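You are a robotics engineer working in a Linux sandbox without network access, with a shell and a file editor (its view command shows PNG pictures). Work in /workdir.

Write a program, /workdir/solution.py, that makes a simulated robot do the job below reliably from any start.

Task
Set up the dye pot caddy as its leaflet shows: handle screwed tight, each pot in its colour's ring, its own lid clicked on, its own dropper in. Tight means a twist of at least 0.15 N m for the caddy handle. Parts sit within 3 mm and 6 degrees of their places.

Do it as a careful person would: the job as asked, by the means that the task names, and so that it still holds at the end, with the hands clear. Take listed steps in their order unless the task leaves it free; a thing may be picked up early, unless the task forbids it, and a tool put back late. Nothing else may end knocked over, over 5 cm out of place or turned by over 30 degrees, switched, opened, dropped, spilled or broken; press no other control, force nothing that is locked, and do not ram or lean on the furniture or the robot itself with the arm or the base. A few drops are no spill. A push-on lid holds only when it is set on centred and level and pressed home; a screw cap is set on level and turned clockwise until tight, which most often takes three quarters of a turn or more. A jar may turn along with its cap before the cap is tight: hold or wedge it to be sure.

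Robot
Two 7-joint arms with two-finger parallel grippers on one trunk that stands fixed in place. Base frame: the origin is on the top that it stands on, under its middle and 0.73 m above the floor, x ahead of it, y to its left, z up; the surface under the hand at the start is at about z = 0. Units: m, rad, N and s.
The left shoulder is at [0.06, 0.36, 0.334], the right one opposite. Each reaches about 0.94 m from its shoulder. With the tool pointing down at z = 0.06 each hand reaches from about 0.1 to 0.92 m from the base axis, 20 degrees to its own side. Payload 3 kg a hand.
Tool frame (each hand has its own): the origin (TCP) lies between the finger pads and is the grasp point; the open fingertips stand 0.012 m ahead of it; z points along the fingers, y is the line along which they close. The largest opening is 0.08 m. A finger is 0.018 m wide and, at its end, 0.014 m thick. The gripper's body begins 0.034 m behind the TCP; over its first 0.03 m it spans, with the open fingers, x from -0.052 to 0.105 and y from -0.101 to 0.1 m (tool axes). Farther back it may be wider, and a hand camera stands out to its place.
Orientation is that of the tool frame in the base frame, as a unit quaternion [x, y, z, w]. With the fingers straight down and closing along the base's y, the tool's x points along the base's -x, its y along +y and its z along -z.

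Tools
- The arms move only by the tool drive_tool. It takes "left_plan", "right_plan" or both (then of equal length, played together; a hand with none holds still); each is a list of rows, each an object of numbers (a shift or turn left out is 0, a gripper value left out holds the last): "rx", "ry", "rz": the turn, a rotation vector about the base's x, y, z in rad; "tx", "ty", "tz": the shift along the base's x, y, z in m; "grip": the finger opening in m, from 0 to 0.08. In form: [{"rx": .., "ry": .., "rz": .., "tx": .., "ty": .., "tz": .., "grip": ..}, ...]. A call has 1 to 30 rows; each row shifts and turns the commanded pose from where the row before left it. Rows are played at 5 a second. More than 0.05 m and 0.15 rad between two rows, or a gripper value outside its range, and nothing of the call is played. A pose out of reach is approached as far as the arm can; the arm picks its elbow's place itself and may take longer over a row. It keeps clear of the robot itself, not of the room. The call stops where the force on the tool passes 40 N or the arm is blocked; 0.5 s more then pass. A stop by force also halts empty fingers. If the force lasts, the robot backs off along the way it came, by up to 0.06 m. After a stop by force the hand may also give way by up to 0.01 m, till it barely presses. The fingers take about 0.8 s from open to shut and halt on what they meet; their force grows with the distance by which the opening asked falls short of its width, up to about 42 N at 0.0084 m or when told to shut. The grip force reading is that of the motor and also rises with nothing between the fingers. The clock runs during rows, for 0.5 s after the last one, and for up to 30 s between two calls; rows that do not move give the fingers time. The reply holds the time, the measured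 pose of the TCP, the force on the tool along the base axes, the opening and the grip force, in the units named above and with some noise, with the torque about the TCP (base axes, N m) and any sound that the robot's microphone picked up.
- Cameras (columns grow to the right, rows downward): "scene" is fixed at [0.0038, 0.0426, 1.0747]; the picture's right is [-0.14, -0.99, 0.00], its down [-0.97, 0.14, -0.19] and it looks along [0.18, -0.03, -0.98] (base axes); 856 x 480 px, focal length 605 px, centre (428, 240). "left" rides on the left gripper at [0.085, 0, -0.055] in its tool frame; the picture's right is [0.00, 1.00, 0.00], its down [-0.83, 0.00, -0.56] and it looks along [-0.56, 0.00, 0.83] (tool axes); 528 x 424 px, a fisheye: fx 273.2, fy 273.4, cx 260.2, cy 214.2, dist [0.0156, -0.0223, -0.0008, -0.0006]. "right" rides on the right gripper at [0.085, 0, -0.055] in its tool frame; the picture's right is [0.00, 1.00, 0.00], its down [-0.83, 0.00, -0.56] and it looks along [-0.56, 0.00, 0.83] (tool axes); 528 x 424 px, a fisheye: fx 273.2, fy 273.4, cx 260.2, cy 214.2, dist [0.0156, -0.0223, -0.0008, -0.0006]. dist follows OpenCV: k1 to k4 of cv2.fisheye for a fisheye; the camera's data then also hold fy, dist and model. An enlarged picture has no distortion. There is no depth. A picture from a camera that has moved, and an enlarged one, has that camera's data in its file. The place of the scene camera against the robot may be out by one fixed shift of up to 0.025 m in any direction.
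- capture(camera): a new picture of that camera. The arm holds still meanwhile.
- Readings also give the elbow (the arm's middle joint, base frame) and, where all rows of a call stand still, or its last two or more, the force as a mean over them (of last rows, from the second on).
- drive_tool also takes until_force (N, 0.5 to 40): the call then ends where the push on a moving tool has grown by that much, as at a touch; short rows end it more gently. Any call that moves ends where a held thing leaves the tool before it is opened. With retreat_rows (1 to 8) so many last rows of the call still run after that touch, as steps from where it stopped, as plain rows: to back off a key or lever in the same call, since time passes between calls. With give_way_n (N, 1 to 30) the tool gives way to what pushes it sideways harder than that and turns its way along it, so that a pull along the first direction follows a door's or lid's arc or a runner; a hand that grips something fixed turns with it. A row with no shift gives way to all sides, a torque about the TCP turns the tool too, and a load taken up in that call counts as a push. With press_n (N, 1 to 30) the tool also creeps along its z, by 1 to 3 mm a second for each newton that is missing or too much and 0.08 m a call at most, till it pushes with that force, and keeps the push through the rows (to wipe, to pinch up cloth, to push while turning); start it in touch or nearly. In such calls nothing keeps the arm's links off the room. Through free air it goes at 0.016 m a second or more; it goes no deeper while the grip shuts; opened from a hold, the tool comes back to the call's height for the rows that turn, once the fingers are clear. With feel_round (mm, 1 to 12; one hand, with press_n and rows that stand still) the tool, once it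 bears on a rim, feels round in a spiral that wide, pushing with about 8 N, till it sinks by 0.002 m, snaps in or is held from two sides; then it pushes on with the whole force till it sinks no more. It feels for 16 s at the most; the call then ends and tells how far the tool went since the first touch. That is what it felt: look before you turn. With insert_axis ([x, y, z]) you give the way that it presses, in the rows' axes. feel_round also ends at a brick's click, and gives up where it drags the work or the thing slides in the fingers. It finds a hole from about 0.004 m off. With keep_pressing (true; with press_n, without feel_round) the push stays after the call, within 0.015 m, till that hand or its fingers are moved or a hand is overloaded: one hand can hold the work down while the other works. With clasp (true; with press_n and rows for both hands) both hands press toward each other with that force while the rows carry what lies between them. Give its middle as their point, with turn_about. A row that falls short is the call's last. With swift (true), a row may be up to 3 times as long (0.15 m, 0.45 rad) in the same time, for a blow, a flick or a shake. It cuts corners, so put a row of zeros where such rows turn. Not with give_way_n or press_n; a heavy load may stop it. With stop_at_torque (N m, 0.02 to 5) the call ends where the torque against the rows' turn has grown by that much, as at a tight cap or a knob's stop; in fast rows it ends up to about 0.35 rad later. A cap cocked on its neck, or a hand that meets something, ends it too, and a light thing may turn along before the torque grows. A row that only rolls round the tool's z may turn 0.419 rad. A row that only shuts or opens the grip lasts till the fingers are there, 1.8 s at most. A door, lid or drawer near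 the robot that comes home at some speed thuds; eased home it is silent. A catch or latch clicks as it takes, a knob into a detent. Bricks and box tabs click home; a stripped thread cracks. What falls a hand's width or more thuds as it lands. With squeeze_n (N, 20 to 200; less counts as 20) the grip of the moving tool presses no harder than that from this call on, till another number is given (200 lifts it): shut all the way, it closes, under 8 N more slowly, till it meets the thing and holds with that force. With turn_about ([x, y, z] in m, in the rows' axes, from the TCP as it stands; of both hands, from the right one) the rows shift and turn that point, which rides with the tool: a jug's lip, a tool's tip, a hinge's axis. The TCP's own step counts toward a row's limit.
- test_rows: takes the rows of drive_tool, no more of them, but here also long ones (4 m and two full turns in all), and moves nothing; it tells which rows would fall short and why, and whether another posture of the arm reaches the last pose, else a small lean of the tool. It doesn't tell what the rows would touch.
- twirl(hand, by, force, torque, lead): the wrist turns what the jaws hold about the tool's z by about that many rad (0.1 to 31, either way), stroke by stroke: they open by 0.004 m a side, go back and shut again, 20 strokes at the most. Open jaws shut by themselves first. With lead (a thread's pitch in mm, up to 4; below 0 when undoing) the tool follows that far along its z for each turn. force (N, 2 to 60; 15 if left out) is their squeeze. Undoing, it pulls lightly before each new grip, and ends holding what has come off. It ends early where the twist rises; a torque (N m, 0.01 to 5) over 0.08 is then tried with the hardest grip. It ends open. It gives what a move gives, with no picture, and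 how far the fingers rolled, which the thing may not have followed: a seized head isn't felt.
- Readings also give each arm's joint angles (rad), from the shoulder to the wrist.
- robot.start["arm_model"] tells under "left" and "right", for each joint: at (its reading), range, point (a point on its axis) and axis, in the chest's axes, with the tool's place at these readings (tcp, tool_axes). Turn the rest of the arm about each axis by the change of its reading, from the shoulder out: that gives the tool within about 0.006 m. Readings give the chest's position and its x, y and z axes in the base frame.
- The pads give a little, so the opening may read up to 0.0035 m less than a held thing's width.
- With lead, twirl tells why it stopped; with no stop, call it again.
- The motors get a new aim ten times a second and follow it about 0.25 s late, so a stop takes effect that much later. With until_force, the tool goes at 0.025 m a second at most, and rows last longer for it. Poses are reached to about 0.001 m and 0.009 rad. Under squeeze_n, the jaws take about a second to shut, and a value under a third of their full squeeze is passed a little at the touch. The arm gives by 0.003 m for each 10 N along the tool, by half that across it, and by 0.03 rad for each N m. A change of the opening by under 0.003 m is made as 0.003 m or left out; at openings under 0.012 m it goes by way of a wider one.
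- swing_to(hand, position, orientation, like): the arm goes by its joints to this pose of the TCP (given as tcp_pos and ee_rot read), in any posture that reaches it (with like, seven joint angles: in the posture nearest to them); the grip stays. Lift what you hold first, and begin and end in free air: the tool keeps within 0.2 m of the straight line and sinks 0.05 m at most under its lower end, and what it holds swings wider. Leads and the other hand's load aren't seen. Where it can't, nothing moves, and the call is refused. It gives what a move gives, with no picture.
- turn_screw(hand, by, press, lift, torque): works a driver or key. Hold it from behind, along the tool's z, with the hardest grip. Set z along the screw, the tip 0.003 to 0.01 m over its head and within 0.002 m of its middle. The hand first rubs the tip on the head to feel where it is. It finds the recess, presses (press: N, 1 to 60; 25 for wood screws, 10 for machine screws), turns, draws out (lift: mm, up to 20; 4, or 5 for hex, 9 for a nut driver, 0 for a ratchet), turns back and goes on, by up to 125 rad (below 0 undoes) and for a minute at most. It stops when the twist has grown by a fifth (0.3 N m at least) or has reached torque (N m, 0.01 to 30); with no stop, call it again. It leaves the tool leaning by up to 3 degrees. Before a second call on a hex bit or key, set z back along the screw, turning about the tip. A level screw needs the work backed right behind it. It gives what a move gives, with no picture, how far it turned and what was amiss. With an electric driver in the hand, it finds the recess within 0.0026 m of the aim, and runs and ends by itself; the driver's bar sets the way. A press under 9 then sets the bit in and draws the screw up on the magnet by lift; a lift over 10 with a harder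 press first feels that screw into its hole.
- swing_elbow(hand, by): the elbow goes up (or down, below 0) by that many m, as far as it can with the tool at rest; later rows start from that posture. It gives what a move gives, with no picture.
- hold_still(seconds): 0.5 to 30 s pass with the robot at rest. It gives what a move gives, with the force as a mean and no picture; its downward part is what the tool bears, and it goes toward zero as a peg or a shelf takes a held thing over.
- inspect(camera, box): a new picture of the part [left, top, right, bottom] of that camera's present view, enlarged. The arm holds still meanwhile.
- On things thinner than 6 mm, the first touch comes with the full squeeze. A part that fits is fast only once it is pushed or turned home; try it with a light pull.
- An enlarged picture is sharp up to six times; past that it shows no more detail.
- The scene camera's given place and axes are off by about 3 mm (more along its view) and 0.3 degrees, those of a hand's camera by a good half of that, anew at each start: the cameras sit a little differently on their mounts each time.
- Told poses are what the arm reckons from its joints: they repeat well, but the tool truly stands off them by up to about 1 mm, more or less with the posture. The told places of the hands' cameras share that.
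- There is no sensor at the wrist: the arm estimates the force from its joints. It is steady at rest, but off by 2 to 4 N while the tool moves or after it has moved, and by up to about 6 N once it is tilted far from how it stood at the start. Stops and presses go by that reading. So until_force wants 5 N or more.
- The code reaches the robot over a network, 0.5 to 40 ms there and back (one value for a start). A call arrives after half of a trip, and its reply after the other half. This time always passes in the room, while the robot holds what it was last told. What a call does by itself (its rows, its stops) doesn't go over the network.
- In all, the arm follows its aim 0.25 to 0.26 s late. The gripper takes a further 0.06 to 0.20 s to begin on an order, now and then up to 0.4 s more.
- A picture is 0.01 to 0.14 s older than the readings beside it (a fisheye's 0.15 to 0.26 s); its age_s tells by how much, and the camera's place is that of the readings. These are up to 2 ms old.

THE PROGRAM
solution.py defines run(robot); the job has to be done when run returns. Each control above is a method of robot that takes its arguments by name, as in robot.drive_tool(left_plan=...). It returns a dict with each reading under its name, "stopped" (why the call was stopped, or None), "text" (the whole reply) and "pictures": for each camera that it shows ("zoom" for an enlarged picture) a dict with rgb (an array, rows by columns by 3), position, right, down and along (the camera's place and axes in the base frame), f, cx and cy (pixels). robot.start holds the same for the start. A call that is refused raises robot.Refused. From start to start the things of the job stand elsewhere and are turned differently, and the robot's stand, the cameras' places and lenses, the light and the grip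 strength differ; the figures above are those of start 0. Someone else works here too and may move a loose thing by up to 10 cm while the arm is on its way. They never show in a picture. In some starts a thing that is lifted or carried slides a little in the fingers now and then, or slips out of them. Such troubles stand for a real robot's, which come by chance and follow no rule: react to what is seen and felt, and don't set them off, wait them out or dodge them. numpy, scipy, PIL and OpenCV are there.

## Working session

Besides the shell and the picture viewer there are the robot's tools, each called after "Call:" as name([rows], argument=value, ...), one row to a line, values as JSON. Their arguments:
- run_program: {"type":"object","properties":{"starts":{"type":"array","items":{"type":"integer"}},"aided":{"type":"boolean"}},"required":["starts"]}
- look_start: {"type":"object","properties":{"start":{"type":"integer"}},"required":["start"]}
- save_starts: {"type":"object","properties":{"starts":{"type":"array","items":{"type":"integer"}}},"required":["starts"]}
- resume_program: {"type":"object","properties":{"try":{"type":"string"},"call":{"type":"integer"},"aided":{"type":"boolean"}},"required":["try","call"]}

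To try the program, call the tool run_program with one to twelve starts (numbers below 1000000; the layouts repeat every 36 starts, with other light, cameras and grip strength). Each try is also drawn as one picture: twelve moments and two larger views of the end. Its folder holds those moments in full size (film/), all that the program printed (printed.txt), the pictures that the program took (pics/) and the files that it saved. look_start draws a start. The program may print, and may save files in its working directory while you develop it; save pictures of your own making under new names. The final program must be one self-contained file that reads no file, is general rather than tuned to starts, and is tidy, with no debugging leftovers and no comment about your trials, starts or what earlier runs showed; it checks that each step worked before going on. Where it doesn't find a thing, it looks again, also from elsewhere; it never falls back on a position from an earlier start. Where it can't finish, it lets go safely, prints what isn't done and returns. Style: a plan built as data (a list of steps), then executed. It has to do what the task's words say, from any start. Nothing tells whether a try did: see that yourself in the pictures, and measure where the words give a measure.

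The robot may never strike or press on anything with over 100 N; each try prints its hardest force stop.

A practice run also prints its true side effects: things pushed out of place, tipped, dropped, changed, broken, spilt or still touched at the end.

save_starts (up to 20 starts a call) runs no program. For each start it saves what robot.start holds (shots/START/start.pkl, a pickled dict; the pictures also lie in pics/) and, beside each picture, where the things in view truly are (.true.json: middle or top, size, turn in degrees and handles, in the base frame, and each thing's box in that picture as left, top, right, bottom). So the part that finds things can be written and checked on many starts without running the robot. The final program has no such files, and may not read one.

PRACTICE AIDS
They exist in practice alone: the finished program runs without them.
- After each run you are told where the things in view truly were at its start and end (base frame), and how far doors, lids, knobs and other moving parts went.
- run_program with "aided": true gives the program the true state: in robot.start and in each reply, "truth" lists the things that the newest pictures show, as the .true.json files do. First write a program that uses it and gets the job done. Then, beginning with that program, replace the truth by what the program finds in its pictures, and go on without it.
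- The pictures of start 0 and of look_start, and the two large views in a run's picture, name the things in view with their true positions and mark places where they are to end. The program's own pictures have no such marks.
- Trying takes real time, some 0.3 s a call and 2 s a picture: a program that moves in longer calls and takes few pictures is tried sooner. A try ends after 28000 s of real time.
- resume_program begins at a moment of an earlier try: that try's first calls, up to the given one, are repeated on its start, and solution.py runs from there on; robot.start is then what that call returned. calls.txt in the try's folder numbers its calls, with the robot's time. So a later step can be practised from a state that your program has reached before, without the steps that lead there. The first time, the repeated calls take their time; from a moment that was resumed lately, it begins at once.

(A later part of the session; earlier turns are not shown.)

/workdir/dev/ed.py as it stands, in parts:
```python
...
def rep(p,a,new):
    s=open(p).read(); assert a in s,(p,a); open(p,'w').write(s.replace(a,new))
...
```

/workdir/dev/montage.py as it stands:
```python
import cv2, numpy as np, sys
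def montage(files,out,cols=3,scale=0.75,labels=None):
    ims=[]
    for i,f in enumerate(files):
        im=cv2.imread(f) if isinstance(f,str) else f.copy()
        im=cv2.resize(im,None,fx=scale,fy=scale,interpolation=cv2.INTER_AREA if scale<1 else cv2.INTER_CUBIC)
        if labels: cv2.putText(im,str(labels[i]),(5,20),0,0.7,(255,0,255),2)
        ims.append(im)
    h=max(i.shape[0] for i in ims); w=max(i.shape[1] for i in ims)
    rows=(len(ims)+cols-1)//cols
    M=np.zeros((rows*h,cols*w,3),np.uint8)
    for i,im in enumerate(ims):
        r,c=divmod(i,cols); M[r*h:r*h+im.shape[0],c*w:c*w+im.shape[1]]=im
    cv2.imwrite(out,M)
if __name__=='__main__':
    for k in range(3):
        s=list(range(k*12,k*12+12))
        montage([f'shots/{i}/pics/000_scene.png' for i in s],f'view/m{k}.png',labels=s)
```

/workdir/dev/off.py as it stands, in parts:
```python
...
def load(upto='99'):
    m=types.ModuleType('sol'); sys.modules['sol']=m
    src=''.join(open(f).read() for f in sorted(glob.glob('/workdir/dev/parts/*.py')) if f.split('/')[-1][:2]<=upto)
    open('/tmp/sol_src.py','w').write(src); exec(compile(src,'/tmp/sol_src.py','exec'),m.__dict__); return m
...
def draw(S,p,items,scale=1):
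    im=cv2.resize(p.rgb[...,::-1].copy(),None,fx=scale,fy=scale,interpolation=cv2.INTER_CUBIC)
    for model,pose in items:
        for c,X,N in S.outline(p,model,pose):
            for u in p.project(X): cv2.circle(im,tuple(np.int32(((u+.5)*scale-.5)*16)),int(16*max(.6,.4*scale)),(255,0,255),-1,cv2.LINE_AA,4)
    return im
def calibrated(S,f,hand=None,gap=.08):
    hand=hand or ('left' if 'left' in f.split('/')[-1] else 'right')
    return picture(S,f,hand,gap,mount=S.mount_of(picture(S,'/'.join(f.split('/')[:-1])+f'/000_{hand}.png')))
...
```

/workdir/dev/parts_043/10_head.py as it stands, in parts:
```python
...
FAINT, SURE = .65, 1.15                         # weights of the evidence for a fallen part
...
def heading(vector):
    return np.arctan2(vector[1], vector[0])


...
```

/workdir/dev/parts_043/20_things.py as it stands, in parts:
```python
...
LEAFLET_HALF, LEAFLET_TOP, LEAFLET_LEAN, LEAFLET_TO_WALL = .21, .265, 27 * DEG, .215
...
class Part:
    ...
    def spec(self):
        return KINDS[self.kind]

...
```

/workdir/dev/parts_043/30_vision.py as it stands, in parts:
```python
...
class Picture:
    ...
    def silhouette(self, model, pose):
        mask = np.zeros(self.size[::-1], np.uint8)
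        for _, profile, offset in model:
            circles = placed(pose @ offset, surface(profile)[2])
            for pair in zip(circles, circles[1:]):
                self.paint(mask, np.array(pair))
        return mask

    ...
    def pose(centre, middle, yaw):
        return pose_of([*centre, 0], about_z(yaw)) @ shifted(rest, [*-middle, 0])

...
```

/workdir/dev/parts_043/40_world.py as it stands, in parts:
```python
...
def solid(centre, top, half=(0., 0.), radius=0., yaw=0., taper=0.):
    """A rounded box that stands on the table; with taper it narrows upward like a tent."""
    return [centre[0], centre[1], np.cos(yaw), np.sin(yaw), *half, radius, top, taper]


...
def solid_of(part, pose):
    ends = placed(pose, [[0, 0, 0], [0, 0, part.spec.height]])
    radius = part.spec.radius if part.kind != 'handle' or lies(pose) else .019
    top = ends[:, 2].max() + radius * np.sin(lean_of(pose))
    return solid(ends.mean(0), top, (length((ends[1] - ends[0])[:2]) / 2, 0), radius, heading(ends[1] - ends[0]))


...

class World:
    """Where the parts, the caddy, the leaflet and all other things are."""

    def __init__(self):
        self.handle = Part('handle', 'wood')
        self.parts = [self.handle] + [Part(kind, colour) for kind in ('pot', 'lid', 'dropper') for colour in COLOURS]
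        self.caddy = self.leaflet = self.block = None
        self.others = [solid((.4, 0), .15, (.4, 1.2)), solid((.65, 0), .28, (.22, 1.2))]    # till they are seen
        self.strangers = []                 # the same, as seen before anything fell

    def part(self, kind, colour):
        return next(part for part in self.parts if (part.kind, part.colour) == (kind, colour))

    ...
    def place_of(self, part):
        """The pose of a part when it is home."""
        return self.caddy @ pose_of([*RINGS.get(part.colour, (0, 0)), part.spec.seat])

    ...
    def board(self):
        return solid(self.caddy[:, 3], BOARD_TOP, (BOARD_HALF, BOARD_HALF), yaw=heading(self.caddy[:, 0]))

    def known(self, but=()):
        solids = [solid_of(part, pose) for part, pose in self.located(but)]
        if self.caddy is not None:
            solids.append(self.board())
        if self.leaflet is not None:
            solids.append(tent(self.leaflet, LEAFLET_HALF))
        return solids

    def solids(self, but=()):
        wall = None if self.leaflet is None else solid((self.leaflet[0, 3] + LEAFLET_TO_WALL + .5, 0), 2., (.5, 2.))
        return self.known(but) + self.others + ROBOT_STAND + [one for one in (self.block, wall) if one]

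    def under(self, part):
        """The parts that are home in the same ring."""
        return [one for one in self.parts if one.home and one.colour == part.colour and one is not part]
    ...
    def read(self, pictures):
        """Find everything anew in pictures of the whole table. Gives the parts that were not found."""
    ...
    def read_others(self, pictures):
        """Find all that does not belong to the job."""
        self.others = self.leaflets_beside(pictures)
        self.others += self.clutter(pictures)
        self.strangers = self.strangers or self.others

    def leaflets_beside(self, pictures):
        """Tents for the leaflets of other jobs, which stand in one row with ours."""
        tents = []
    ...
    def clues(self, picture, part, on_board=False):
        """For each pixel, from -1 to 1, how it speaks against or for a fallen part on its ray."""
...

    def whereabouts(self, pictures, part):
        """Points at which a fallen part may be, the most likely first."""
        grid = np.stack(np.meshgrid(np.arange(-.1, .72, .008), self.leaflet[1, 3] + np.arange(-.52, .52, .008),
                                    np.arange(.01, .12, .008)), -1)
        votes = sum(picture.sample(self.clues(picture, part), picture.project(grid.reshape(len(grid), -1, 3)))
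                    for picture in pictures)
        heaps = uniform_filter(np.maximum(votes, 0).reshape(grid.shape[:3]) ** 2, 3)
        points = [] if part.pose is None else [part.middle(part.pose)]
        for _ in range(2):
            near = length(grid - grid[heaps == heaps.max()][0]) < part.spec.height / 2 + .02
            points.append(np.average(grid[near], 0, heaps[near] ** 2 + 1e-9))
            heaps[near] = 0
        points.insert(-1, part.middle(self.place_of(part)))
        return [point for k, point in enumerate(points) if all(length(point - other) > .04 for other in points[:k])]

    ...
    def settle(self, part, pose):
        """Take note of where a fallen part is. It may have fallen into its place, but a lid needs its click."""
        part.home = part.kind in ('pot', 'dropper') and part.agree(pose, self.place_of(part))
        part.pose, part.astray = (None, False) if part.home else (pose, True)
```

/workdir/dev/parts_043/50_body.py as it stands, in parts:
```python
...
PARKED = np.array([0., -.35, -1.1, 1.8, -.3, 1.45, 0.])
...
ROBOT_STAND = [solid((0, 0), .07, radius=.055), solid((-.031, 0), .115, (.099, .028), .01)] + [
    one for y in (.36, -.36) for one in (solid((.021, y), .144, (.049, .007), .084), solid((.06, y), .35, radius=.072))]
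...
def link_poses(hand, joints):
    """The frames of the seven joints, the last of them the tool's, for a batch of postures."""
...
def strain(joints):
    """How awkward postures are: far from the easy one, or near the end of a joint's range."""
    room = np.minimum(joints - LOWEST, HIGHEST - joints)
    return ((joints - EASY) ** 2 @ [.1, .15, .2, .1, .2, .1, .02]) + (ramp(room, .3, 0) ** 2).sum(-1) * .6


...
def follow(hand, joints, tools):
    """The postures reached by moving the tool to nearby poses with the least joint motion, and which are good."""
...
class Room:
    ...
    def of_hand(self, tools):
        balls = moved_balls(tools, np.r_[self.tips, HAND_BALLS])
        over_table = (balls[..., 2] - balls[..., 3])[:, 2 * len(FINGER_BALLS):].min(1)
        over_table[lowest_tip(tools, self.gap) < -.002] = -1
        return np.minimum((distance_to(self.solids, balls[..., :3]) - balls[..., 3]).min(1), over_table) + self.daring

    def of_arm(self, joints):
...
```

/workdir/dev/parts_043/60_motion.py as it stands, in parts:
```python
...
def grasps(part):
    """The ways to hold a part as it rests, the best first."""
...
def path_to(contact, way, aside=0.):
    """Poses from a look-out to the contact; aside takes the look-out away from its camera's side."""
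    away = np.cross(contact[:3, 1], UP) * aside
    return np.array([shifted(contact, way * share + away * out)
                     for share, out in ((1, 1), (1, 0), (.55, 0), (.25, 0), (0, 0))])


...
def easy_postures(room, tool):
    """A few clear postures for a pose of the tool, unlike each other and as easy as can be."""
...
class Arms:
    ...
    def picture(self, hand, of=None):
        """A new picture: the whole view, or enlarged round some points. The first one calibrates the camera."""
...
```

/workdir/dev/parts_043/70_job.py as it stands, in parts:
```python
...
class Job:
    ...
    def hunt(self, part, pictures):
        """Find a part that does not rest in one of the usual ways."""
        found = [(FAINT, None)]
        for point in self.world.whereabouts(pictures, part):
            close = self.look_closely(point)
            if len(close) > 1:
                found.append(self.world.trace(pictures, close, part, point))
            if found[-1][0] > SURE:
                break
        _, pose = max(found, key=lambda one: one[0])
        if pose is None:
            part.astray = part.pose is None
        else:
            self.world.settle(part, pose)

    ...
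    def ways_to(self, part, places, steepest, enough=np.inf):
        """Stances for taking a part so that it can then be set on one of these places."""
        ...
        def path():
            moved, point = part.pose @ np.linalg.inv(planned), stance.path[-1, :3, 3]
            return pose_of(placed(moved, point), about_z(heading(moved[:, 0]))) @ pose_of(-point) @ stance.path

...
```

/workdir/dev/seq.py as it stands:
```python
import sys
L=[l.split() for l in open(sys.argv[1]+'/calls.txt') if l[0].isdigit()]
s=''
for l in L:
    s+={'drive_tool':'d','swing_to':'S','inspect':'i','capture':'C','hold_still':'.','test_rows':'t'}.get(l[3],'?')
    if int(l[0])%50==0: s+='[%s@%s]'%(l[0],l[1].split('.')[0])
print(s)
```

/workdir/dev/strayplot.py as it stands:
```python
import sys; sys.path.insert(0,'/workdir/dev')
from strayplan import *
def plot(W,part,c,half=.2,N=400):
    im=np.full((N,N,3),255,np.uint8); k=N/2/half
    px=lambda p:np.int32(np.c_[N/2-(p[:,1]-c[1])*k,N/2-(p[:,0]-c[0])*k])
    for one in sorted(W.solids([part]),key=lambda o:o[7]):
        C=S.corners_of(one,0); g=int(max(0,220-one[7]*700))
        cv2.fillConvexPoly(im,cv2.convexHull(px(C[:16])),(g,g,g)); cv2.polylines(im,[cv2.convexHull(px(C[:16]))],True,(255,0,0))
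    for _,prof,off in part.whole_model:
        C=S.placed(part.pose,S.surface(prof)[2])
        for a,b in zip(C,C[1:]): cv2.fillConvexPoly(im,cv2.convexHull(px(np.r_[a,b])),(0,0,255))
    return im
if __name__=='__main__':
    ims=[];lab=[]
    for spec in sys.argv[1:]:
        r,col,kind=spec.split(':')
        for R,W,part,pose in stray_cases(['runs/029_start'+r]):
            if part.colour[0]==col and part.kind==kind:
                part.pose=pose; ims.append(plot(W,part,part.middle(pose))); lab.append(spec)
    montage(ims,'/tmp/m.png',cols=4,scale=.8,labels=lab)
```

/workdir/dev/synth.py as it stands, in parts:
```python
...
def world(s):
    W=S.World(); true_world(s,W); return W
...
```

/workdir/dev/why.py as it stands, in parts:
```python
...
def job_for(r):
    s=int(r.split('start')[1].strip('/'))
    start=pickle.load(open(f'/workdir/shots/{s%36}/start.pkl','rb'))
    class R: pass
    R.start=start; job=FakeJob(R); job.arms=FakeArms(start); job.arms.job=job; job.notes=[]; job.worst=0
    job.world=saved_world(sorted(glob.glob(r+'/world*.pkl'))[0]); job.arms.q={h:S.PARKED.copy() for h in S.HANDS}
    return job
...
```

```bash
cd /workdir && cat > dev/stud.py <<'EOF'
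import sys; sys.path.insert(0,'/workdir/dev')
from off import *
S=load()
def world_from(files):
    P=[calibrated(S,f) for f in files]; W=S.World(); miss=W.read(P); W.read_others(P); return W,P,miss
def stud(W,P):
    out=[]
    for p in P:
        c=W.clues(p,W.handle); m=p.silhouette(W.handle.model,W.place_of(W.handle))>0
        out.append((c[m].sum(),np.abs(c[m]).sum(),m.sum()))
    return np.array(out)
if __name__=='__main__':
    R='runs/045_start419/pics/'
    for rng in ((10,37),(111,168),(193,245)):
        files=[f for f in sorted(glob.glob(R+'*.png')) if 'zoom' not in f and rng[0]<=int(f.split('/')[-1].split('_')[0])<=rng[1]]
        W,P,miss=world_from(files); o=stud(W,P)
        print(rng,[str(m) for m in miss],W.caddy[:2,3].round(3)); print(o.T.round(0).astype(int)); print(o[:,0].sum()/o[:,1].sum())
        if rng[0]==111:
            ims=[]
            for p in P[:8]:
                im=draw(S,p,[(W.handle.model,W.place_of(W.handle))],1); ims.append(im)
            cv2.imwrite('/tmp/sheet.png',np.vstack([np.hstack(ims[:4]),np.hstack(ims[4:8])]))
EOF
python dev/stud.py
```

```text
(10, 37) [] [ 0.347 -0.039]
[[   0 -164  -31    0    0 -381    0  -44]
 [   0  391   31    0    0  381    0   44]
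 [   0 1123 1747 1732  345 1437 1247 1712]]
-0.7316039402331569
(111, 168) ['handle'] [ 0.348 -0.039]
[[   0  269   11    0    0  275    0   33   21  346    0    0  130  702
     0    0]
 [   0  319   24    0    0  356    0   34   58  438    0    0  187  818
     0    0]
 [   0 1081 1747 1733  358 1437 1232 1705 2440 2346 1022    0 2246 1881
   566    0]]
0.7998863278771254
(193, 245) ['handle'] [ 0.371 -0.003]
[[   0  423   -3   15    0  489    0   18  248  710    0    0   23  775
     0    0]
 [   0  537    3   15    0  506    0   18  265  739    0    0   63  868
     0    0]
 [  89 1328 1456 1727  237 1337 1457 1753 2373 2202  729    0 2339 2146
   737    0]]
0.8947264275768563
```

View /tmp/sheet.png

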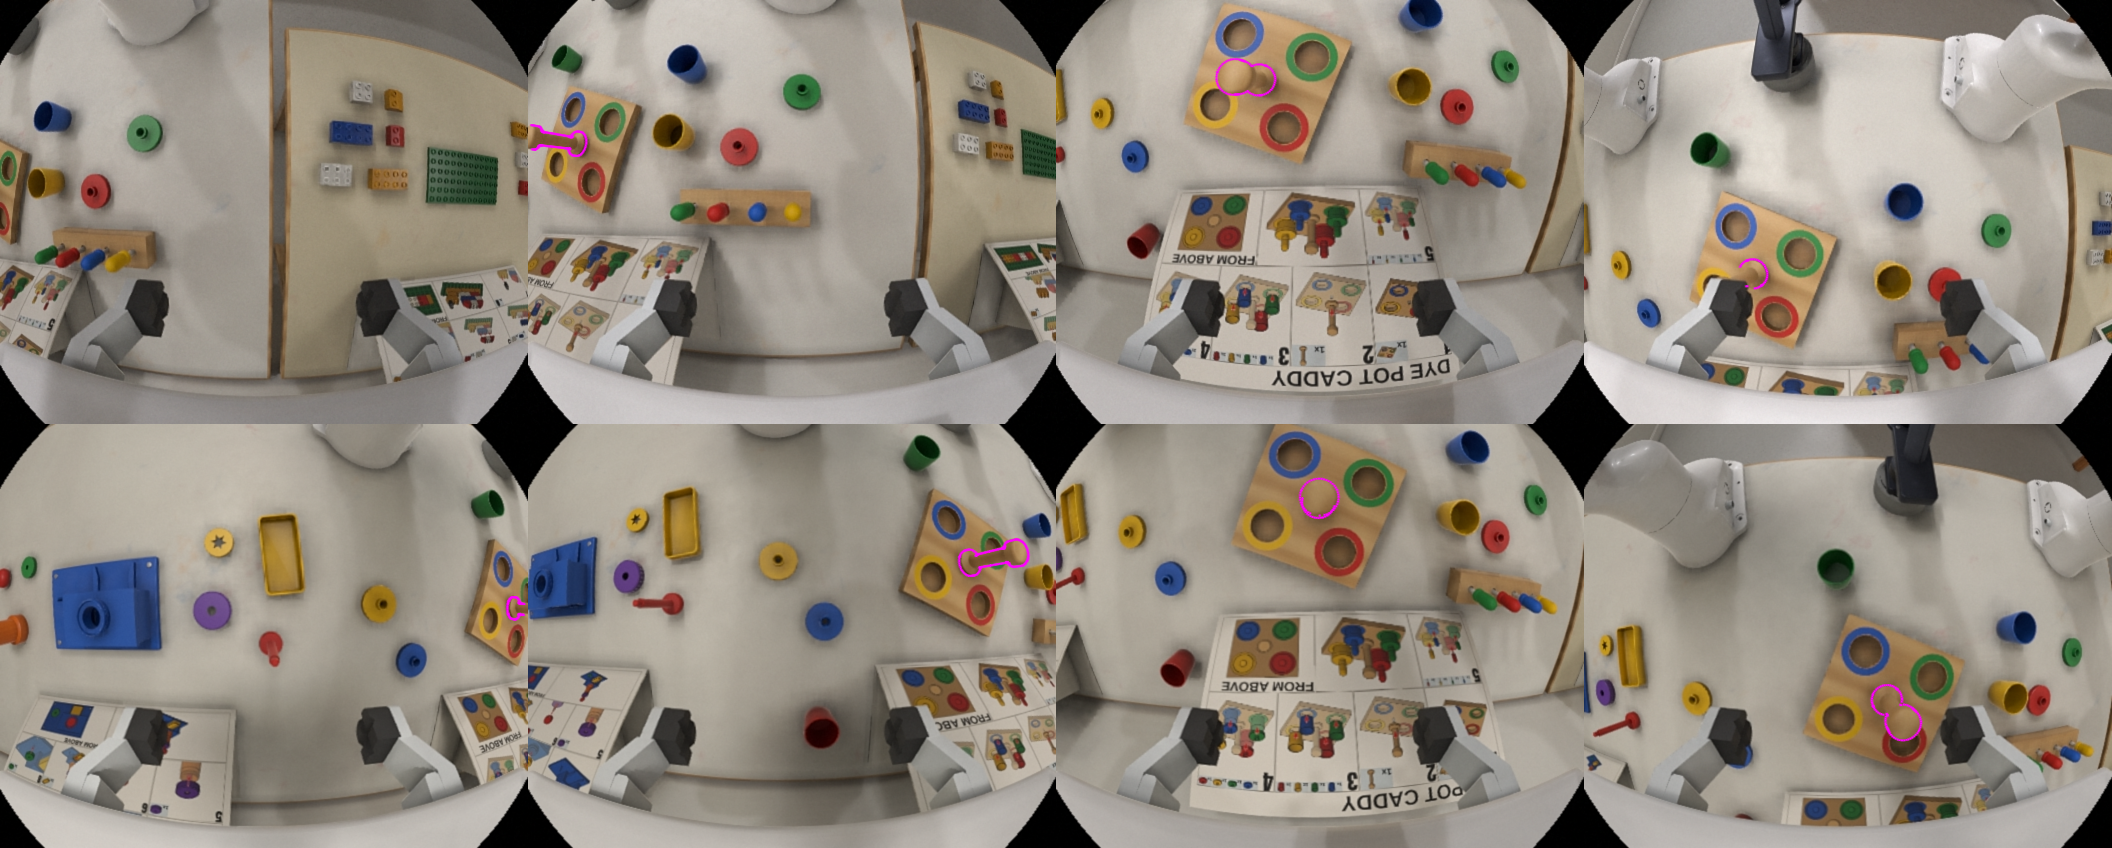

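```bash
cd /workdir && cat > dev/stud2.py <<'EOF'
from stud import *
for R in sys.argv[1:]:
    fs=[f for f in sorted(glob.glob(R+'/pics/*.png'),key=lambda f:int(f.split('/')[-1].split('_')[0])) if '/000_' not in f]
    files=[]
    for f in fs:
        if 'zoom' in f: break
        files.append(f)
    files=files[:8]
    try:
        W,P,miss=world_from(files); o=stud(W,P)
        print(R[-8:],len(files),[str(m) for m in miss],'%.2f'%(o[:,0].sum()/o[:,1].sum()),int(o[:,1].sum()),flush=True)
    except Exception as e: print(R,e)
EOF
cd dev && (python stud2.py ../runs/045_start4{08,09,10,11,12,13,14,15,16,17,18}  ../runs/043_start38[4-9] > /tmp/s1.txt & python stud2.py ../runs/044_start* ../runs/043_start39[0-5] > /tmp/s2.txt; wait); cat /tmp/s1.txt /tmp/s2.txt
```

```text
start408 8 [] -1.00 931
start409 8 [] -1.00 745
start410 8 [] -0.56 938
start411 8 [] -0.98 829
start412 8 [] -0.98 732
start413 8 [] -1.00 454
start414 8 [] -0.87 614
start415 8 [] -1.00 689
start416 8 [] -1.00 1034
start417 8 [] -0.99 772
start418 8 [] -0.92 828
start384 8 [] -1.00 326
start385 8 [] -1.00 778
start386 8 [] -1.00 1217
start387 8 [] -1.00 766
start388 8 [] -1.00 759
start389 8 [] -1.00 951
start396 8 [] -1.00 1258
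start397 8 [] -1.00 826
start398 8 [] -1.00 1061
start399 8 [] -1.00 508
start400 8 [] -1.00 555
start401 8 [] -1.00 1009
start402 8 [] -1.00 680
start403 8 [] -1.00 790
start404 8 [] -0.94 669
start405 8 [] -1.00 695
start406 8 [] -1.00 1298
start407 8 [] -1.00 731
start390 8 [] -0.99 885
start391 8 [] -0.99 907
start392 8 [] -1.00 710
start393 8 [] -0.98 858
start394 8 [] -1.00 1000
start395 8 [] -1.00 675
```

```bash
cd /workdir && cat runs/045_start415/printed.txt; ls runs/045_start415/pics/*.png | xargs -n1 basename | tail -40 | tr '\n' ' '; ls runs/045_start415 runs/045_start415/film; python dev/seq.py runs/045_start415 | cut -c1-900
```

```text
click the red lid on: the red lid is not where it was
click the red lid on: the red lid cannot be taken so that it fits its place
click the red lid on: the red lid cannot be taken so that it fits its place
click the red lid on: the red lid cannot be taken so that it fits its place
click the red lid on: the red lid cannot be taken so that it fits its place
click the red lid on: the red lid cannot be taken so that it fits its place
click the red lid on: the red lid cannot be taken so that it fits its place
click the red lid on: the red lid cannot be taken so that it fits its place
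click the red lid on: the red lid cannot be taken so that it fits its place
NOT DONE: click the red lid on
NOT DONE: put the red dropper in
NOT DONE: put the yellow dropper in
NOT DONE: put the green dropper in
NOT DONE: put the blue dropper in
722_left.png 725_left.png 728_zoom.png 730_zoom.png 735_left.png 738_left.png 741_left.png 744_left.png 749_right.png 752_right.png 755_right.png 758_right.png 761_right.png 764_right.png 767_right.png 770_right.png 775_left.png 778_left.png 781_left.png 785_left.png 788_zoom.png 790_zoom.png 794_left.png 797_left.png 800_left.png 803_left.png 808_right.png 811_right.png 814_right.png 818_right.png 821_right.png 824_right.png 827_right.png 830_right.png 835_left.png 838_left.png 841_left.png 844_left.png 847_zoom.png 849_zoom.png runs/045_start415:
calls.txt
film
film.png
pics
printed.txt
solution.py

runs/045_start415/film:
00_0s.png
01_35s.png
02_99s.png
03_144s.png
04_204s.png
05_289s.png
06_447s.png
07_618s.png
08_761s.png
09_891s.png
10_1098s.png
11_1226s.png
ddddSS.CS.CS.CS.CSSS.CS.CS.CS.CSSdSSStiddiddiSSt.C[50@80]iddddddSt.CiddiddiSSt.Ciidddddtidddddddddddddddddd[100@156]ddddddddddddddddddddddddddddddiSSdSt.CidddiddiSSt.[150@237]CiidddddiSt.CiddiddiSt.CiidddddddiSt.CiddiddiSSt.C[200@298]iidddddiSt.CiddiddiSSt.CidddddSSdSSSt.CiddiddiSSt.[250@382]CiiddddidSSt.CiddiddSS.CS.CS.CS.CSSdS.CS.CS.CS.CSS[300@448]SSiSiSSSdSStiddidddiSSt.CiddddddS.CS.CS.CS.CSSS.CS[350@530].CS.CS.CSiSidSStiddiddiSt.CiiddddiSSdSSt.CiddiddiS[400@609]t.CiiddddddiSSSSSt.CiddiddiSSt.CiiddddddidSS.CS.CS[450@678].CS.CSSdS.CS.CS.CS.CS.CS.CS.CS.CSSS.CS.CS.CS.CSSiS[500@754]iSS.CS.CS.CS.CSSS.CS.CS.CS.CS.CS.CS.CS.CSSS.CS.CS.[550@822]CS.CSSiSiSS.CS.CS.CS.CSSS.CS.CS.CS.CS.CS.CS.CS.CSS[600@904]S.CS.CS.CS.CSSiSiSS.CS.CS.CS.CSSS.CS.CS.CS.CS.CS.C[650@984]S.CS.CSSS.CS.CS.CS.CSSiSiSS.CS.CS.CS.CSSS.CS.CS.CS[700@1063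].CS.CS.CS.CS.CSSS.CS.CS.CS.CSSiSiSS.CS.CS.CS.CSSS.[750@1148]CS.CS.CS.CS.CS.
```

```bash
cd /workdir && cp -r dev/parts dev/parts_045 && cat dev/ed.py && python - <<'EOF'
import sys; sys.path.insert(0,'/workdir/dev')
from ed import *
rep(W,'''class World:
    """Where the parts, the caddy, the leaflet and all other things are."""
''','''LOW_THINGS, TALL_THINGS = solid((.4, 0), .16, (.4, 1.2)), solid((.65, 0), .28, (.22, 1.2))     # till they are seen


class World:
    """Where the parts, the caddy, the leaflet and all other things are."""
''')
rep(W,'''        self.others = [solid((.4, 0), .15, (.4, 1.2)), solid((.65, 0), .28, (.22, 1.2))]    # till they are seen
''','''        self.others = [LOW_THINGS, TALL_THINGS]
''')
rep(W,'''    def solids(self, but=()):
        wall = None if self.leaflet is None else solid((self.leaflet[0, 3] + LEAFLET_TO_WALL + .5, 0), 2., (.5, 2.))
        return self.known(but) + self.others + ROBOT_STAND + [one for one in (self.block, wall) if one]
''','''    def solids(self, but=()):
        """All that the arms have to keep clear of. A lost part may have fallen into its place."""
        wall = None if self.leaflet is None else solid((self.leaflet[0, 3] + LEAFLET_TO_WALL + .5, 0), 2., (.5, 2.))
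        lost = [solid_of(part, self.place_of(part)) for part in self.parts if part.astray and part.pose is None]
        return self.known(but) + lost + self.others + ROBOT_STAND + [one for one in (self.block, wall) if one]
''')
rep(W,'''        self.strangers = self.strangers or self.others
''','''        self.strangers = self.strangers or self.others
        if not self.handle.home and self.handle.pose is None:       # bare wood does not show as clutter
            self.others = self.others + [LOW_THINGS]
''')
rep(W,'''    def whereabouts(self, pictures, part):''','''    def handle_stands(self, pictures):
        """Whether the handle stands on its stud. From above it is wood on wood; from afar it rises over the board."""
        masks = [picture.silhouette(self.handle.model, self.place_of(self.handle)) > 0 for picture in pictures]
        clues = np.concatenate([self.clues(picture, self.handle)[mask] for picture, mask in zip(pictures, masks)])
        return clues.sum() > .4 * np.abs(clues).sum() + 50

    def whereabouts(self, pictures, part):''')
rep(J,'''        found = [(FAINT, None)]
''','''        if part is self.world.handle and self.world.handle_stands(pictures):
            return self.world.settle(part, self.world.place_of(part))
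        found = [(FAINT, None)]
''')
EOF
cat > dev/w415.py <<'EOF'
import sys; sys.path.insert(0,'/workdir/dev')
from why import *
R='/workdir/runs/045_start415/pics/'
def files(a,b): return [f for f in sorted(glob.glob(R+'*.png')) if 'zoom' not in f and a<=int(f.split('/')[-1].split('_')[0])<=b]
W=S.World(); P=[calibrated(S,f) for f in files(5,38)][:8]; W.read(P); W.read_others(P)
for p in W.parts:
    if p.kind in('handle','pot') or p.kind=='lid' and p.colour!='red': p.home=True; p.pose=None
P=[calibrated(S,f) for f in files(794,844)]; print([str(m) for m in W.read(P)]); W.read_others(P)
print(W.part('lid','red').pose[:3,3],W.caddy[:3,3])
pickle.dump(dict(parts=[(p.pose,p.home) for p in W.parts],caddy=W.caddy,leaflet=W.leaflet,block=W.block,others=W.others),open('/workdir/runs/045_start415/world000.pkl','wb'))
cv2.imwrite('/tmp/sheet.png',np.hstack([cv2.imread(R+f) for f in ('818_right.png','824_right.png','827_right.png')]))
EOF
python dev/w415.py && python dev/why.py runs/045_start415 lid red
```

```text
def sub(p,a,b,new):
    s=open(p).read(); i=s.index(a); j=s.index(b,i) if b else len(s); open(p,'w').write(s[:i]+new+s[j:])
def rep(p,a,new):
    s=open(p).read(); assert a in s,(p,a); open(p,'w').write(s.replace(a,new))
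H,T,V,W,B,M,J,P=['/workdir/dev/parts/%s.py'%n for n in('10_head','20_things','30_vision','40_world','50_body','60_motion','70_job','80_plan')]
[]
[ 0.16254777 -0.24303008  0.00101011] [ 0.23954576 -0.09003433  0.00048046]
l tilt 0 pen 0.0 h 0.026 handmax 0.009 n ik 24 best arm 0.007 hand 0.009 yaw -158 [ 1.6   0.7  -0.19  1.94  0.25  0.53 -1.51] stances 0
l tilt -10 pen 0.4 h 0.027 handmax 0.009 n ik 24 best arm 0.006 hand 0.006 yaw -150 [ 1.53  0.68 -0.13  1.96  0.53  0.5  -1.66] stances 0
r tilt -10 pen 0.4 h 0.027 handmax 0.009 n ik 18 best arm 0.009 hand 0.009 yaw -142 [ 1.21  0.36 -0.74  2.96 -1.93 -0.23 -1.39] stances 0
l tilt 10 pen 0.4 h 0.027 handmax -0.001 n ik 26 best arm -0.001 hand -0.001 yaw -262 [ 0.2   1.6   1.34  1.95 -1.81  1.24 -2.38] stances 0
r tilt 10 pen 0.4 h 0.027 handmax -0.001 n ik 12 best arm -0.001 hand -0.001 yaw -262 [ 1.27  0.31  0.12  2.93  2.19 -0.11 -2.5 ] stances 0
l tilt -20 pen 0.9 h 0.028 handmax 0.001 n ik 17 best arm 0.001 hand 0.001 yaw -142 [ 1.5   0.67 -0.11  1.98  0.9   0.49 -1.87] stances 0
r tilt -20 pen 0.9 h 0.028 handmax 0.001 n ik 8 best arm -0.004 hand -0.004 yaw -75 [ 1.09  0.45  0.34  2.84  2.19 -0.35  0.56] stances 0
l tilt 20 pen 0.9 h 0.028 handmax 0.003 n ik 26 best arm 0.003 hand 0.003 yaw -262 [ 1.47  0.67 -0.01  2.14  0.43 -0.01 -3.55] stances 0
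r tilt 20 pen 0.9 h 0.028 handmax 0.003 n ik 8 best arm 0.003 hand 0.003 yaw -262 [ 0.9   0.47  0.47  2.82  2.18 -0.39 -2.5 ] stances 0
l tilt -30 pen 1.3 h 0.028 handmax -0.006 n ik 18 best arm -0.006 hand -0.006 yaw -83 [ 1.18  0.74  0.35  2.16  0.67 -0.33 -0.76] stances 0
r tilt -30 pen 1.3 h 0.028 handmax -0.006 n ik 9 best arm -0.008 hand -0.008 yaw -135 [-1.21  1.44  1.16  2.94 -1.52  1.68 -2.2 ] stances 0
l tilt 30 pen 1.3 h 0.028 handmax -0.005 n ik 20 best arm -0.005 hand -0.005 yaw -262 [ 1.28  0.71  0.19  2.2   0.31 -0.31 -3.52] stances 0
r tilt 30 pen 1.3 h 0.028 handmax -0.005 n ik 11 best arm -0.007 hand -0.007 yaw 52 [ 2.78  1.13 -1.19  2.95  1.39  1.36 -0.91] stances 0
l tilt -35 pen 1.5 h 0.028 handmax -0.010 n ik 17 best arm -0.010 hand -0.010 yaw -128 [ 1.23  0.67  0.17  2.01  1.4   0.36 -2.2 ] stances 0
r tilt -35 pen 1.5 h 0.028 handmax -0.010 n ik 12 best arm -0.010 hand -0.010 yaw -128 [-0.29  0.3   0.92  2.99 -0.59  0.69 -2.77] stances 0
l tilt -40 pen 1.7 h 0.028 handmax -0.018 n ik 12 best arm -0.018 hand -0.018 yaw -202 [ 1.62  0.98 -0.48  1.47  0.89  1.45 -2.74] stances 0
r tilt -40 pen 1.7 h 0.028 handmax -0.018 n ik 16 best arm -0.018 hand -0.018 yaw -202 [-1.7   1.29  0.96  2.99 -1.39  1.21 -1.72] stances 0
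l tilt 40 pen 1.7 h 0.028 handmax -0.016 n ik 14 best arm -0.017 hand -0.017 yaw 52 [ 1.56  0.68 -0.22  2.01  1.69  0.62  0.8 ] stances 0
r tilt 40 pen 1.7 h 0.028 handmax -0.016 n ik 18 best arm -0.016 hand -0.016 yaw 90 [ 2.78  0.82 -1.06  2.94  0.95  0.92 -1.  ] stances 0
l tilt 45 pen 2.0 h 0.028 handmax -0.015 n ik 11 best arm -0.015 hand -0.015 yaw -22 [ 1.56  1.02 -0.45  1.39  0.9   1.55  0.41] stances 0
r tilt 45 pen 2.0 h 0.028 handmax -0.015 n ik 17 best arm -0.015 hand -0.015 yaw -22 [ 1.86  0.71 -1.13  2.94  1.36  1.36 -0.34] stances 0
l tilt 50 pen 2.2 h 0.028 handmax -0.012 n ik 5 best arm -0.012 hand -0.012 yaw -22 [ 1.54  1.08 -0.46  1.31  0.95  1.66  0.41] stances 0
r tilt 50 pen 2.2 h 0.028 handmax -0.012 n ik 7 best arm -0.012 hand -0.012 yaw -22 [ 1.65  0.63 -1.02  2.89  1.25  1.32 -0.34] stances 0
```

View /tmp/sheet.png

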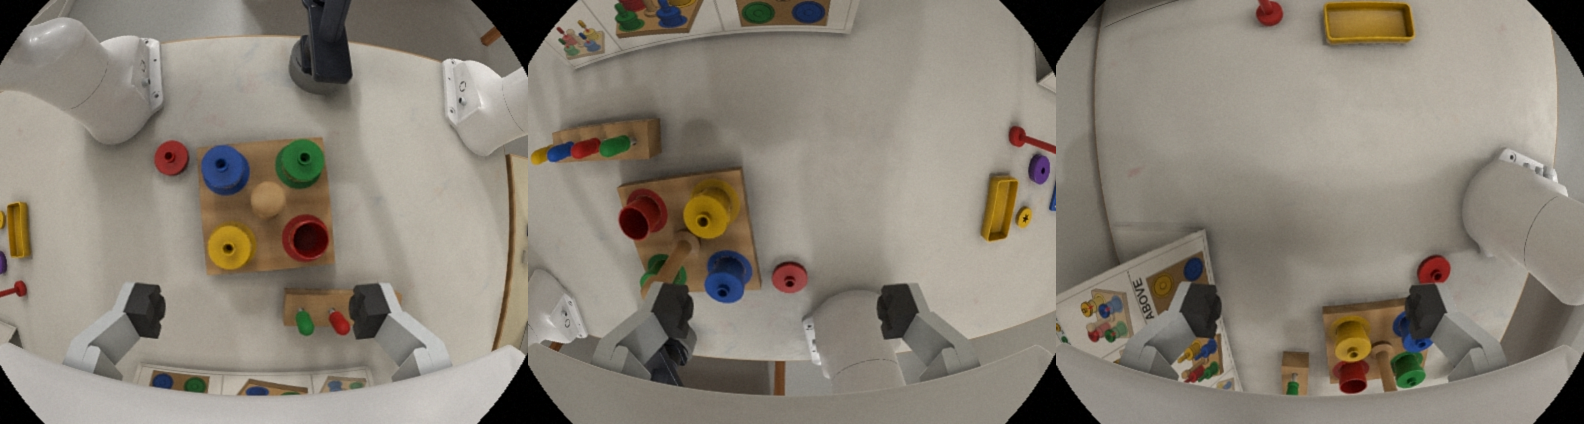

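```bash
cd /workdir && cat > dev/w415b.py <<'EOF'
import sys; sys.path.insert(0,'/workdir/dev')
from why import *
np.set_printoptions(precision=3,suppress=True,linewidth=200)
job=job_for('runs/045_start415'); part=job.world.part('lid','red'); job.daring=S.DARING
for g in S.grasps(part)[:5]:
  for hand in S.HANDS:
    room,arr=job.room(hand,g.opening,[part]),job.room(hand,g.opening)
    for T in g.tools[room.of_hand(g.tools)>S.TIGHT]:
        for nm,way in (('up',S.APPROACH*S.UP),('back',-S.APPROACH*T[:3,2])):
            path=S.path_to(T,way)
            ps=S.easy_postures(room,T)
            print(hand[0],'pen %.1f yaw %.0f'%(g.penalty,np.degrees(S.heading(T[:,1]))-90),nm,'hand',room.of_hand(path[::-1]),len(ps))
            for q in ps:
                q=q[None]; cl=[]
                for t in path[::-1]:
                    q,ok=S.follow(hand,q,t[None]); cl.append(room.of_arm(q)[0] if ok[0] else np.nan)
                print('      ',np.array(cl),'arr %.4f'%arr.of_arm(q)[0])
EOF
python dev/w415b.py | head -90
```

```text
l pen 0.0 yaw -158 up hand [0.012 0.012 0.012 0.024 0.024] 3
       [ 0.007 -0.001 -0.008 -0.009 -0.009] arr -0.0093
       [ 0.007 -0.001 -0.008 -0.009 -0.009] arr -0.0093
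       [ 0.007 -0.001 -0.008 -0.017 -0.017] arr -0.0167
l pen 0.0 yaw -158 back hand [0.012 0.012 0.012 0.024 0.024] 3
       [ 0.007 -0.001 -0.008 -0.009 -0.009] arr -0.0093
       [ 0.007 -0.001 -0.008 -0.009 -0.009] arr -0.0093
       [ 0.007 -0.001 -0.008 -0.017 -0.017] arr -0.0167
l pen 0.0 yaw -150 up hand [0.009 0.009 0.009 0.022 0.022] 3
       [ 0.007 -0.001 -0.008 -0.009 -0.009] arr -0.0093
       [ 0.007 -0.001 -0.008 -0.015 -0.015] arr -0.0153
       [ 0.007 -0.001 -0.008 -0.009 -0.009] arr -0.0093
l pen 0.0 yaw -150 back hand [0.009 0.009 0.009 0.022 0.022] 3
       [ 0.007 -0.001 -0.008 -0.009 -0.009] arr -0.0093
       [ 0.007 -0.001 -0.008 -0.015 -0.015] arr -0.0153
       [ 0.007 -0.001 -0.008 -0.009 -0.009] arr -0.0093
l pen 0.0 yaw -142 up hand [0.008 0.008 0.008 0.021 0.021] 3
       [ 0.007 -0.001 -0.008 -0.009 -0.009] arr -0.0093
       [ 0.007 -0.001 -0.008 -0.009 -0.009] arr -0.0093
       [ 0.007 -0.001 -0.008 -0.016 -0.016] arr -0.0161
l pen 0.0 yaw -142 back hand [0.008 0.008 0.008 0.021 0.021] 3
       [ 0.007 -0.001 -0.008 -0.009 -0.009] arr -0.0093
       [ 0.007 -0.001 -0.008 -0.009 -0.009] arr -0.0093
       [ 0.007 -0.001 -0.008 -0.016 -0.016] arr -0.0161
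l pen 0.0 yaw -135 up hand [0.006 0.007 0.007 0.021 0.021] 3
       [ 0.006 -0.001 -0.008 -0.009 -0.009] arr -0.0093
       [ 0.006 -0.001 -0.008 -0.009 -0.009] arr -0.0093
       [ 0.006 -0.001 -0.008 -0.017 -0.017] arr -0.0169
l pen 0.0 yaw -135 back hand [0.006 0.007 0.007 0.021 0.021] 3
       [ 0.006 -0.001 -0.008 -0.009 -0.009] arr -0.0093
       [ 0.006 -0.001 -0.008 -0.009 -0.009] arr -0.0093
       [ 0.006 -0.001 -0.008 -0.017 -0.017] arr -0.0169
r pen 0.0 yaw -158 up hand [0.012 0.012 0.012 0.024 0.024] 0
r pen 0.0 yaw -158 back hand [0.012 0.012 0.012 0.024 0.024] 0
r pen 0.0 yaw -150 up hand [0.009 0.009 0.009 0.022 0.022] 0
r pen 0.0 yaw -150 back hand [0.009 0.009 0.009 0.022 0.022] 0
r pen 0.0 yaw -142 up hand [0.008 0.008 0.008 0.021 0.021] 0
r pen 0.0 yaw -142 back hand [0.008 0.008 0.008 0.021 0.021] 0
r pen 0.0 yaw -135 up hand [0.006 0.007 0.007 0.021 0.021] 0
r pen 0.0 yaw -135 back hand [0.006 0.007 0.007 0.021 0.021] 0
l pen 0.4 yaw -150 up hand [0.008 0.02  0.02  0.035 0.035] 0
l pen 0.4 yaw -150 back hand [0.008 0.017 0.027 0.039 0.039] 0
l pen 0.4 yaw -142 up hand [0.012 0.019 0.019 0.034 0.034] 0
l pen 0.4 yaw -142 back hand [0.012 0.021 0.026 0.041 0.041] 0
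r pen 0.4 yaw -150 up hand [0.008 0.02  0.02  0.035 0.035] 3
       [0.008 0.011   nan   nan   nan] arr 0.0022
       [0.008 0.004   nan   nan   nan] arr 0.0003
       [0.007 0.005   nan   nan   nan] arr 0.0017
r pen 0.4 yaw -150 back hand [0.008 0.017 0.027 0.039 0.039] 3
       [0.008 0.014   nan   nan   nan] arr 0.0181
       [0.008 0.007   nan   nan   nan] arr 0.0151
       [0.007 0.008   nan   nan   nan] arr 0.0173
r pen 0.4 yaw -142 up hand [0.012 0.019 0.019 0.034 0.034] 3
       [0.012 0.011   nan   nan   nan] arr 0.0027
       [0.009 0.006   nan   nan   nan] arr 0.0016
       [0.012   nan   nan   nan   nan] arr 0.0063
r pen 0.4 yaw -142 back hand [0.012 0.021 0.026 0.041 0.041] 3
       [0.012 0.014   nan   nan   nan] arr 0.0186
       [0.009 0.009   nan   nan   nan] arr 0.0168
       [0.012   nan   nan   nan   nan] arr 0.0232
l pen 0.9 yaw -262 up hand [0.005 0.008 0.011 0.013 0.013] 0
l pen 0.9 yaw -262 back hand [0.005 0.009 0.022 0.033 0.033] 0
r pen 0.9 yaw -262 up hand [0.005 0.008 0.011 0.013 0.013] 2
       [0.005   nan   nan   nan   nan] arr 0.0128
       [0.005   nan   nan   nan   nan] arr 0.0128
r pen 0.9 yaw -262 back hand [0.005 0.009 0.022 0.033 0.033] 2
       [0.005   nan   nan   nan   nan] arr 0.0295
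       [0.005   nan   nan   nan   nan] arr 0.0295
```

```bash
cd /workdir && cat dev/mc.py; ls runs/*/world000.pkl runs/*/world0*.pkl 2>/dev/null | wc -l
```

```text
# how many fallen, rolled parts can be picked, by grasp family
import sys; sys.path.insert(0,'/workdir/dev')
from strayplot import *
from why import job_for
UP,DEG=S.UP,S.DEG
def sample(job,part,rng):
    W=job.world; solids=W.solids([part]); ly=W.leaflet[1,3]
    def clear(pose):
        b=S.load_balls(part,pose); return (S.distance_to(solids,b[:,:3])-b[:,3]).min()
    while True:
        p=[rng.uniform(.12,.6),ly+rng.uniform(-.42,.42),0]; yaw=rng.uniform(0,2*np.pi)
        pose=S.pose_of(p,S.about_z(yaw))@part.on_its_side()
        if clear(pose)<0: continue
        way=S.about_z(yaw+rng.normal(0,.3))[:,1]*rng.choice([-1,1])
        for _ in range(int(rng.exponential(.1)/.002)):
            new=S.shifted(pose,way*.002)
            if clear(new)<-.001: break
            pose=new
        m=part.middle(pose)
        if m[0]>.03 and abs(m[1]-ly)<.48: return pose
def setup(R,kind,rng):
    job=job_for(R); W=job.world; part=W.part(kind,str(rng.choice(S.COLOURS))) if kind!='handle' else W.handle
    for p in W.parts:
        if p.kind==kind: break
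        p.home,p.pose=True,None
    for p in W.parts:
        if p.kind==kind and p is not part and rng.random()<.5: p.home,p.pose=True,None
    part.pose=None; pose=sample(job,part,rng); part.pose,part.astray=pose,True; job.daring=S.DARING
    return job,part
def can(job,part,gs): return any(job.picking(part,h,g) for g in gs for h in S.HANDS)
if __name__=='__main__':
    kind=sys.argv[1]; runs=sorted(glob.glob('runs/03[278]_*')); bad=[]; n=int(sys.argv[2])
    for k in range(n):
        job,part=setup(runs[k%len(runs)],kind,np.random.default_rng(k))
        if not can(job,part,S.grasps(part)): bad.append(k)
    print(kind,len(bad),'of',n,bad)
269
```

```bash
cd /workdir && cat > dev/w415c.py <<'EOF'
import sys; sys.path.insert(0,'/workdir/dev')
from why import *
np.set_printoptions(precision=3,suppress=True,linewidth=200)
job=job_for('runs/045_start415'); part=job.world.part('lid','red'); base=S.PARKED.copy()
for d in (0,S.DARING):
  job.daring=d
  for q1 in (0,.4,.8,1.2):
    S.PARKED[:]=base+[q1,0,-q1,0,0,0,0]
    o=job.ways_to(part,[job.world.place_of(part)],part.spec.steepest)
    T=S.link_poses('right',S.PARKED)
    print(d,q1,len(o),[(x.hand,round(x.cost,2)) for x in o[:3]],'tcp',T[6,0,:3,3],'elbow',T[3,0,:3,3],T[6,0,:3,2])
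EOF
python dev/w415c.py
```

```text
0 0 0 [] tcp [ 0.208 -0.869  0.497] elbow [-0.013 -0.434  0.644] [ 0.039 -0.046 -0.998]
0 0.4 6 [('left', np.float64(2.54)), ('left', np.float64(2.56)), ('left', np.float64(2.6))] tcp [ 0.223 -0.883  0.424] elbow [-0.003 -0.476  0.633] [ 0.011  0.088 -0.996]
0 0.8 11 [('left', np.float64(2.54)), ('left', np.float64(2.56)), ('left', np.float64(2.6))] tcp [ 0.24  -0.885  0.351] elbow [ 0.023 -0.51   0.622] [-0.068  0.199 -0.978]
0 1.2 11 [('left', np.float64(2.54)), ('left', np.float64(2.56)), ('left', np.float64(2.6))] tcp [ 0.251 -0.879  0.291] elbow [ 0.059 -0.531  0.612] [-0.184  0.267 -0.946]
0.0026 0 0 [] tcp [ 0.208 -0.869  0.497] elbow [-0.013 -0.434  0.644] [ 0.039 -0.046 -0.998]
0.0026 0.4 8 [('left', np.float64(2.26)), ('left', np.float64(2.26)), ('left', np.float64(2.26))] tcp [ 0.223 -0.883  0.424] elbow [-0.003 -0.476  0.633] [ 0.011  0.088 -0.996]
0.0026 0.8 14 [('left', np.float64(2.26)), ('left', np.float64(2.26)), ('left', np.float64(2.26))] tcp [ 0.24  -0.885  0.351] elbow [ 0.023 -0.51   0.622] [-0.068  0.199 -0.978]
0.0026 1.2 14 [('left', np.float64(2.26)), ('left', np.float64(2.26)), ('left', np.float64(2.26))] tcp [ 0.251 -0.879  0.291] elbow [ 0.059 -0.531  0.612] [-0.184  0.267 -0.946]
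```

```bash
cd /workdir && grep -n PARKED dev/parts/*.py dev/tail.py; python - <<'EOF'
import sys; sys.path.insert(0,'/workdir/dev')
from off import *
S=load(); np.set_printoptions(precision=2,suppress=True,linewidth=200)
for q in ([0,-.35,-1.1,1.8,-.3,1.45,0],[.8,-.35,-1.9,1.4,-.3,1.55,0],[.8,-.3,-1.9,1.5,-.3,1.5,0],[1.5,-.3,-2.5,1.35,-.2,1.5,0],[1.5,-.2,-2.5,1.45,-.1,1.5,0],[-1.6,.3,.5,1.35,-.15,1.5,0]):
    T=S.link_poses('right',np.array(q)); print(q,'tcp',T[6,0,:3,3],'z',T[6,0,:3,2],'elbow',T[3,0,:3,3],S.strain(np.array(q)))
EOF
```

```text
dev/parts/50_body.py:11:PARKED = np.array([0., -.35, -1.1, 1.8, -.3, 1.45, 0.])
dev/parts/70_job.py:42:        other = PARKED if parked else self.arms.joints(other_than(hand))
dev/parts/70_job.py:67:        self.travel(other_than(hand), PARKED)
dev/parts/70_job.py:591:            self.travel(hand, PARKED)
[0, -0.35, -1.1, 1.8, -0.3, 1.45, 0] tcp [ 0.21 -0.87  0.5 ] z [ 0.04 -0.05 -1.  ] elbow [-0.01 -0.43  0.64] 0.37042500000000006
[0.8, -0.35, -1.9, 1.4, -0.3, 1.55, 0] tcp [ 0.21 -0.96  0.52] z [ 0.06 -0.05 -1.  ] elbow [ 0.02 -0.51  0.62] 0.9284250000000002
[0.8, -0.3, -1.9, 1.5, -0.3, 1.5, 0] tcp [ 0.23 -0.94  0.49] z [ 0.   -0.05 -1.  ] elbow [ 0.03 -0.5   0.63] 0.8998000000000002
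[1.5, -0.3, -2.5, 1.35, -0.2, 1.5, 0] tcp [ 0.34 -0.94  0.49] z [ 0.01 -0.05 -1.  ] elbow [ 0.1  -0.52  0.62] 1.56005
[1.5, -0.2, -2.5, 1.45, -0.1, 1.5, 0] tcp [ 0.35 -0.9   0.49] z [ 0.03 -0.02 -1.  ] elbow [ 0.1  -0.49  0.63] 1.52755
[-1.6, 0.3, 0.5, 1.35, -0.15, 1.5, 0] tcp [ 0.3  -0.96  0.47] z [ 0.01 -0.03 -1.  ] elbow [ 0.09 -0.52  0.61] 0.5555500000000001
```

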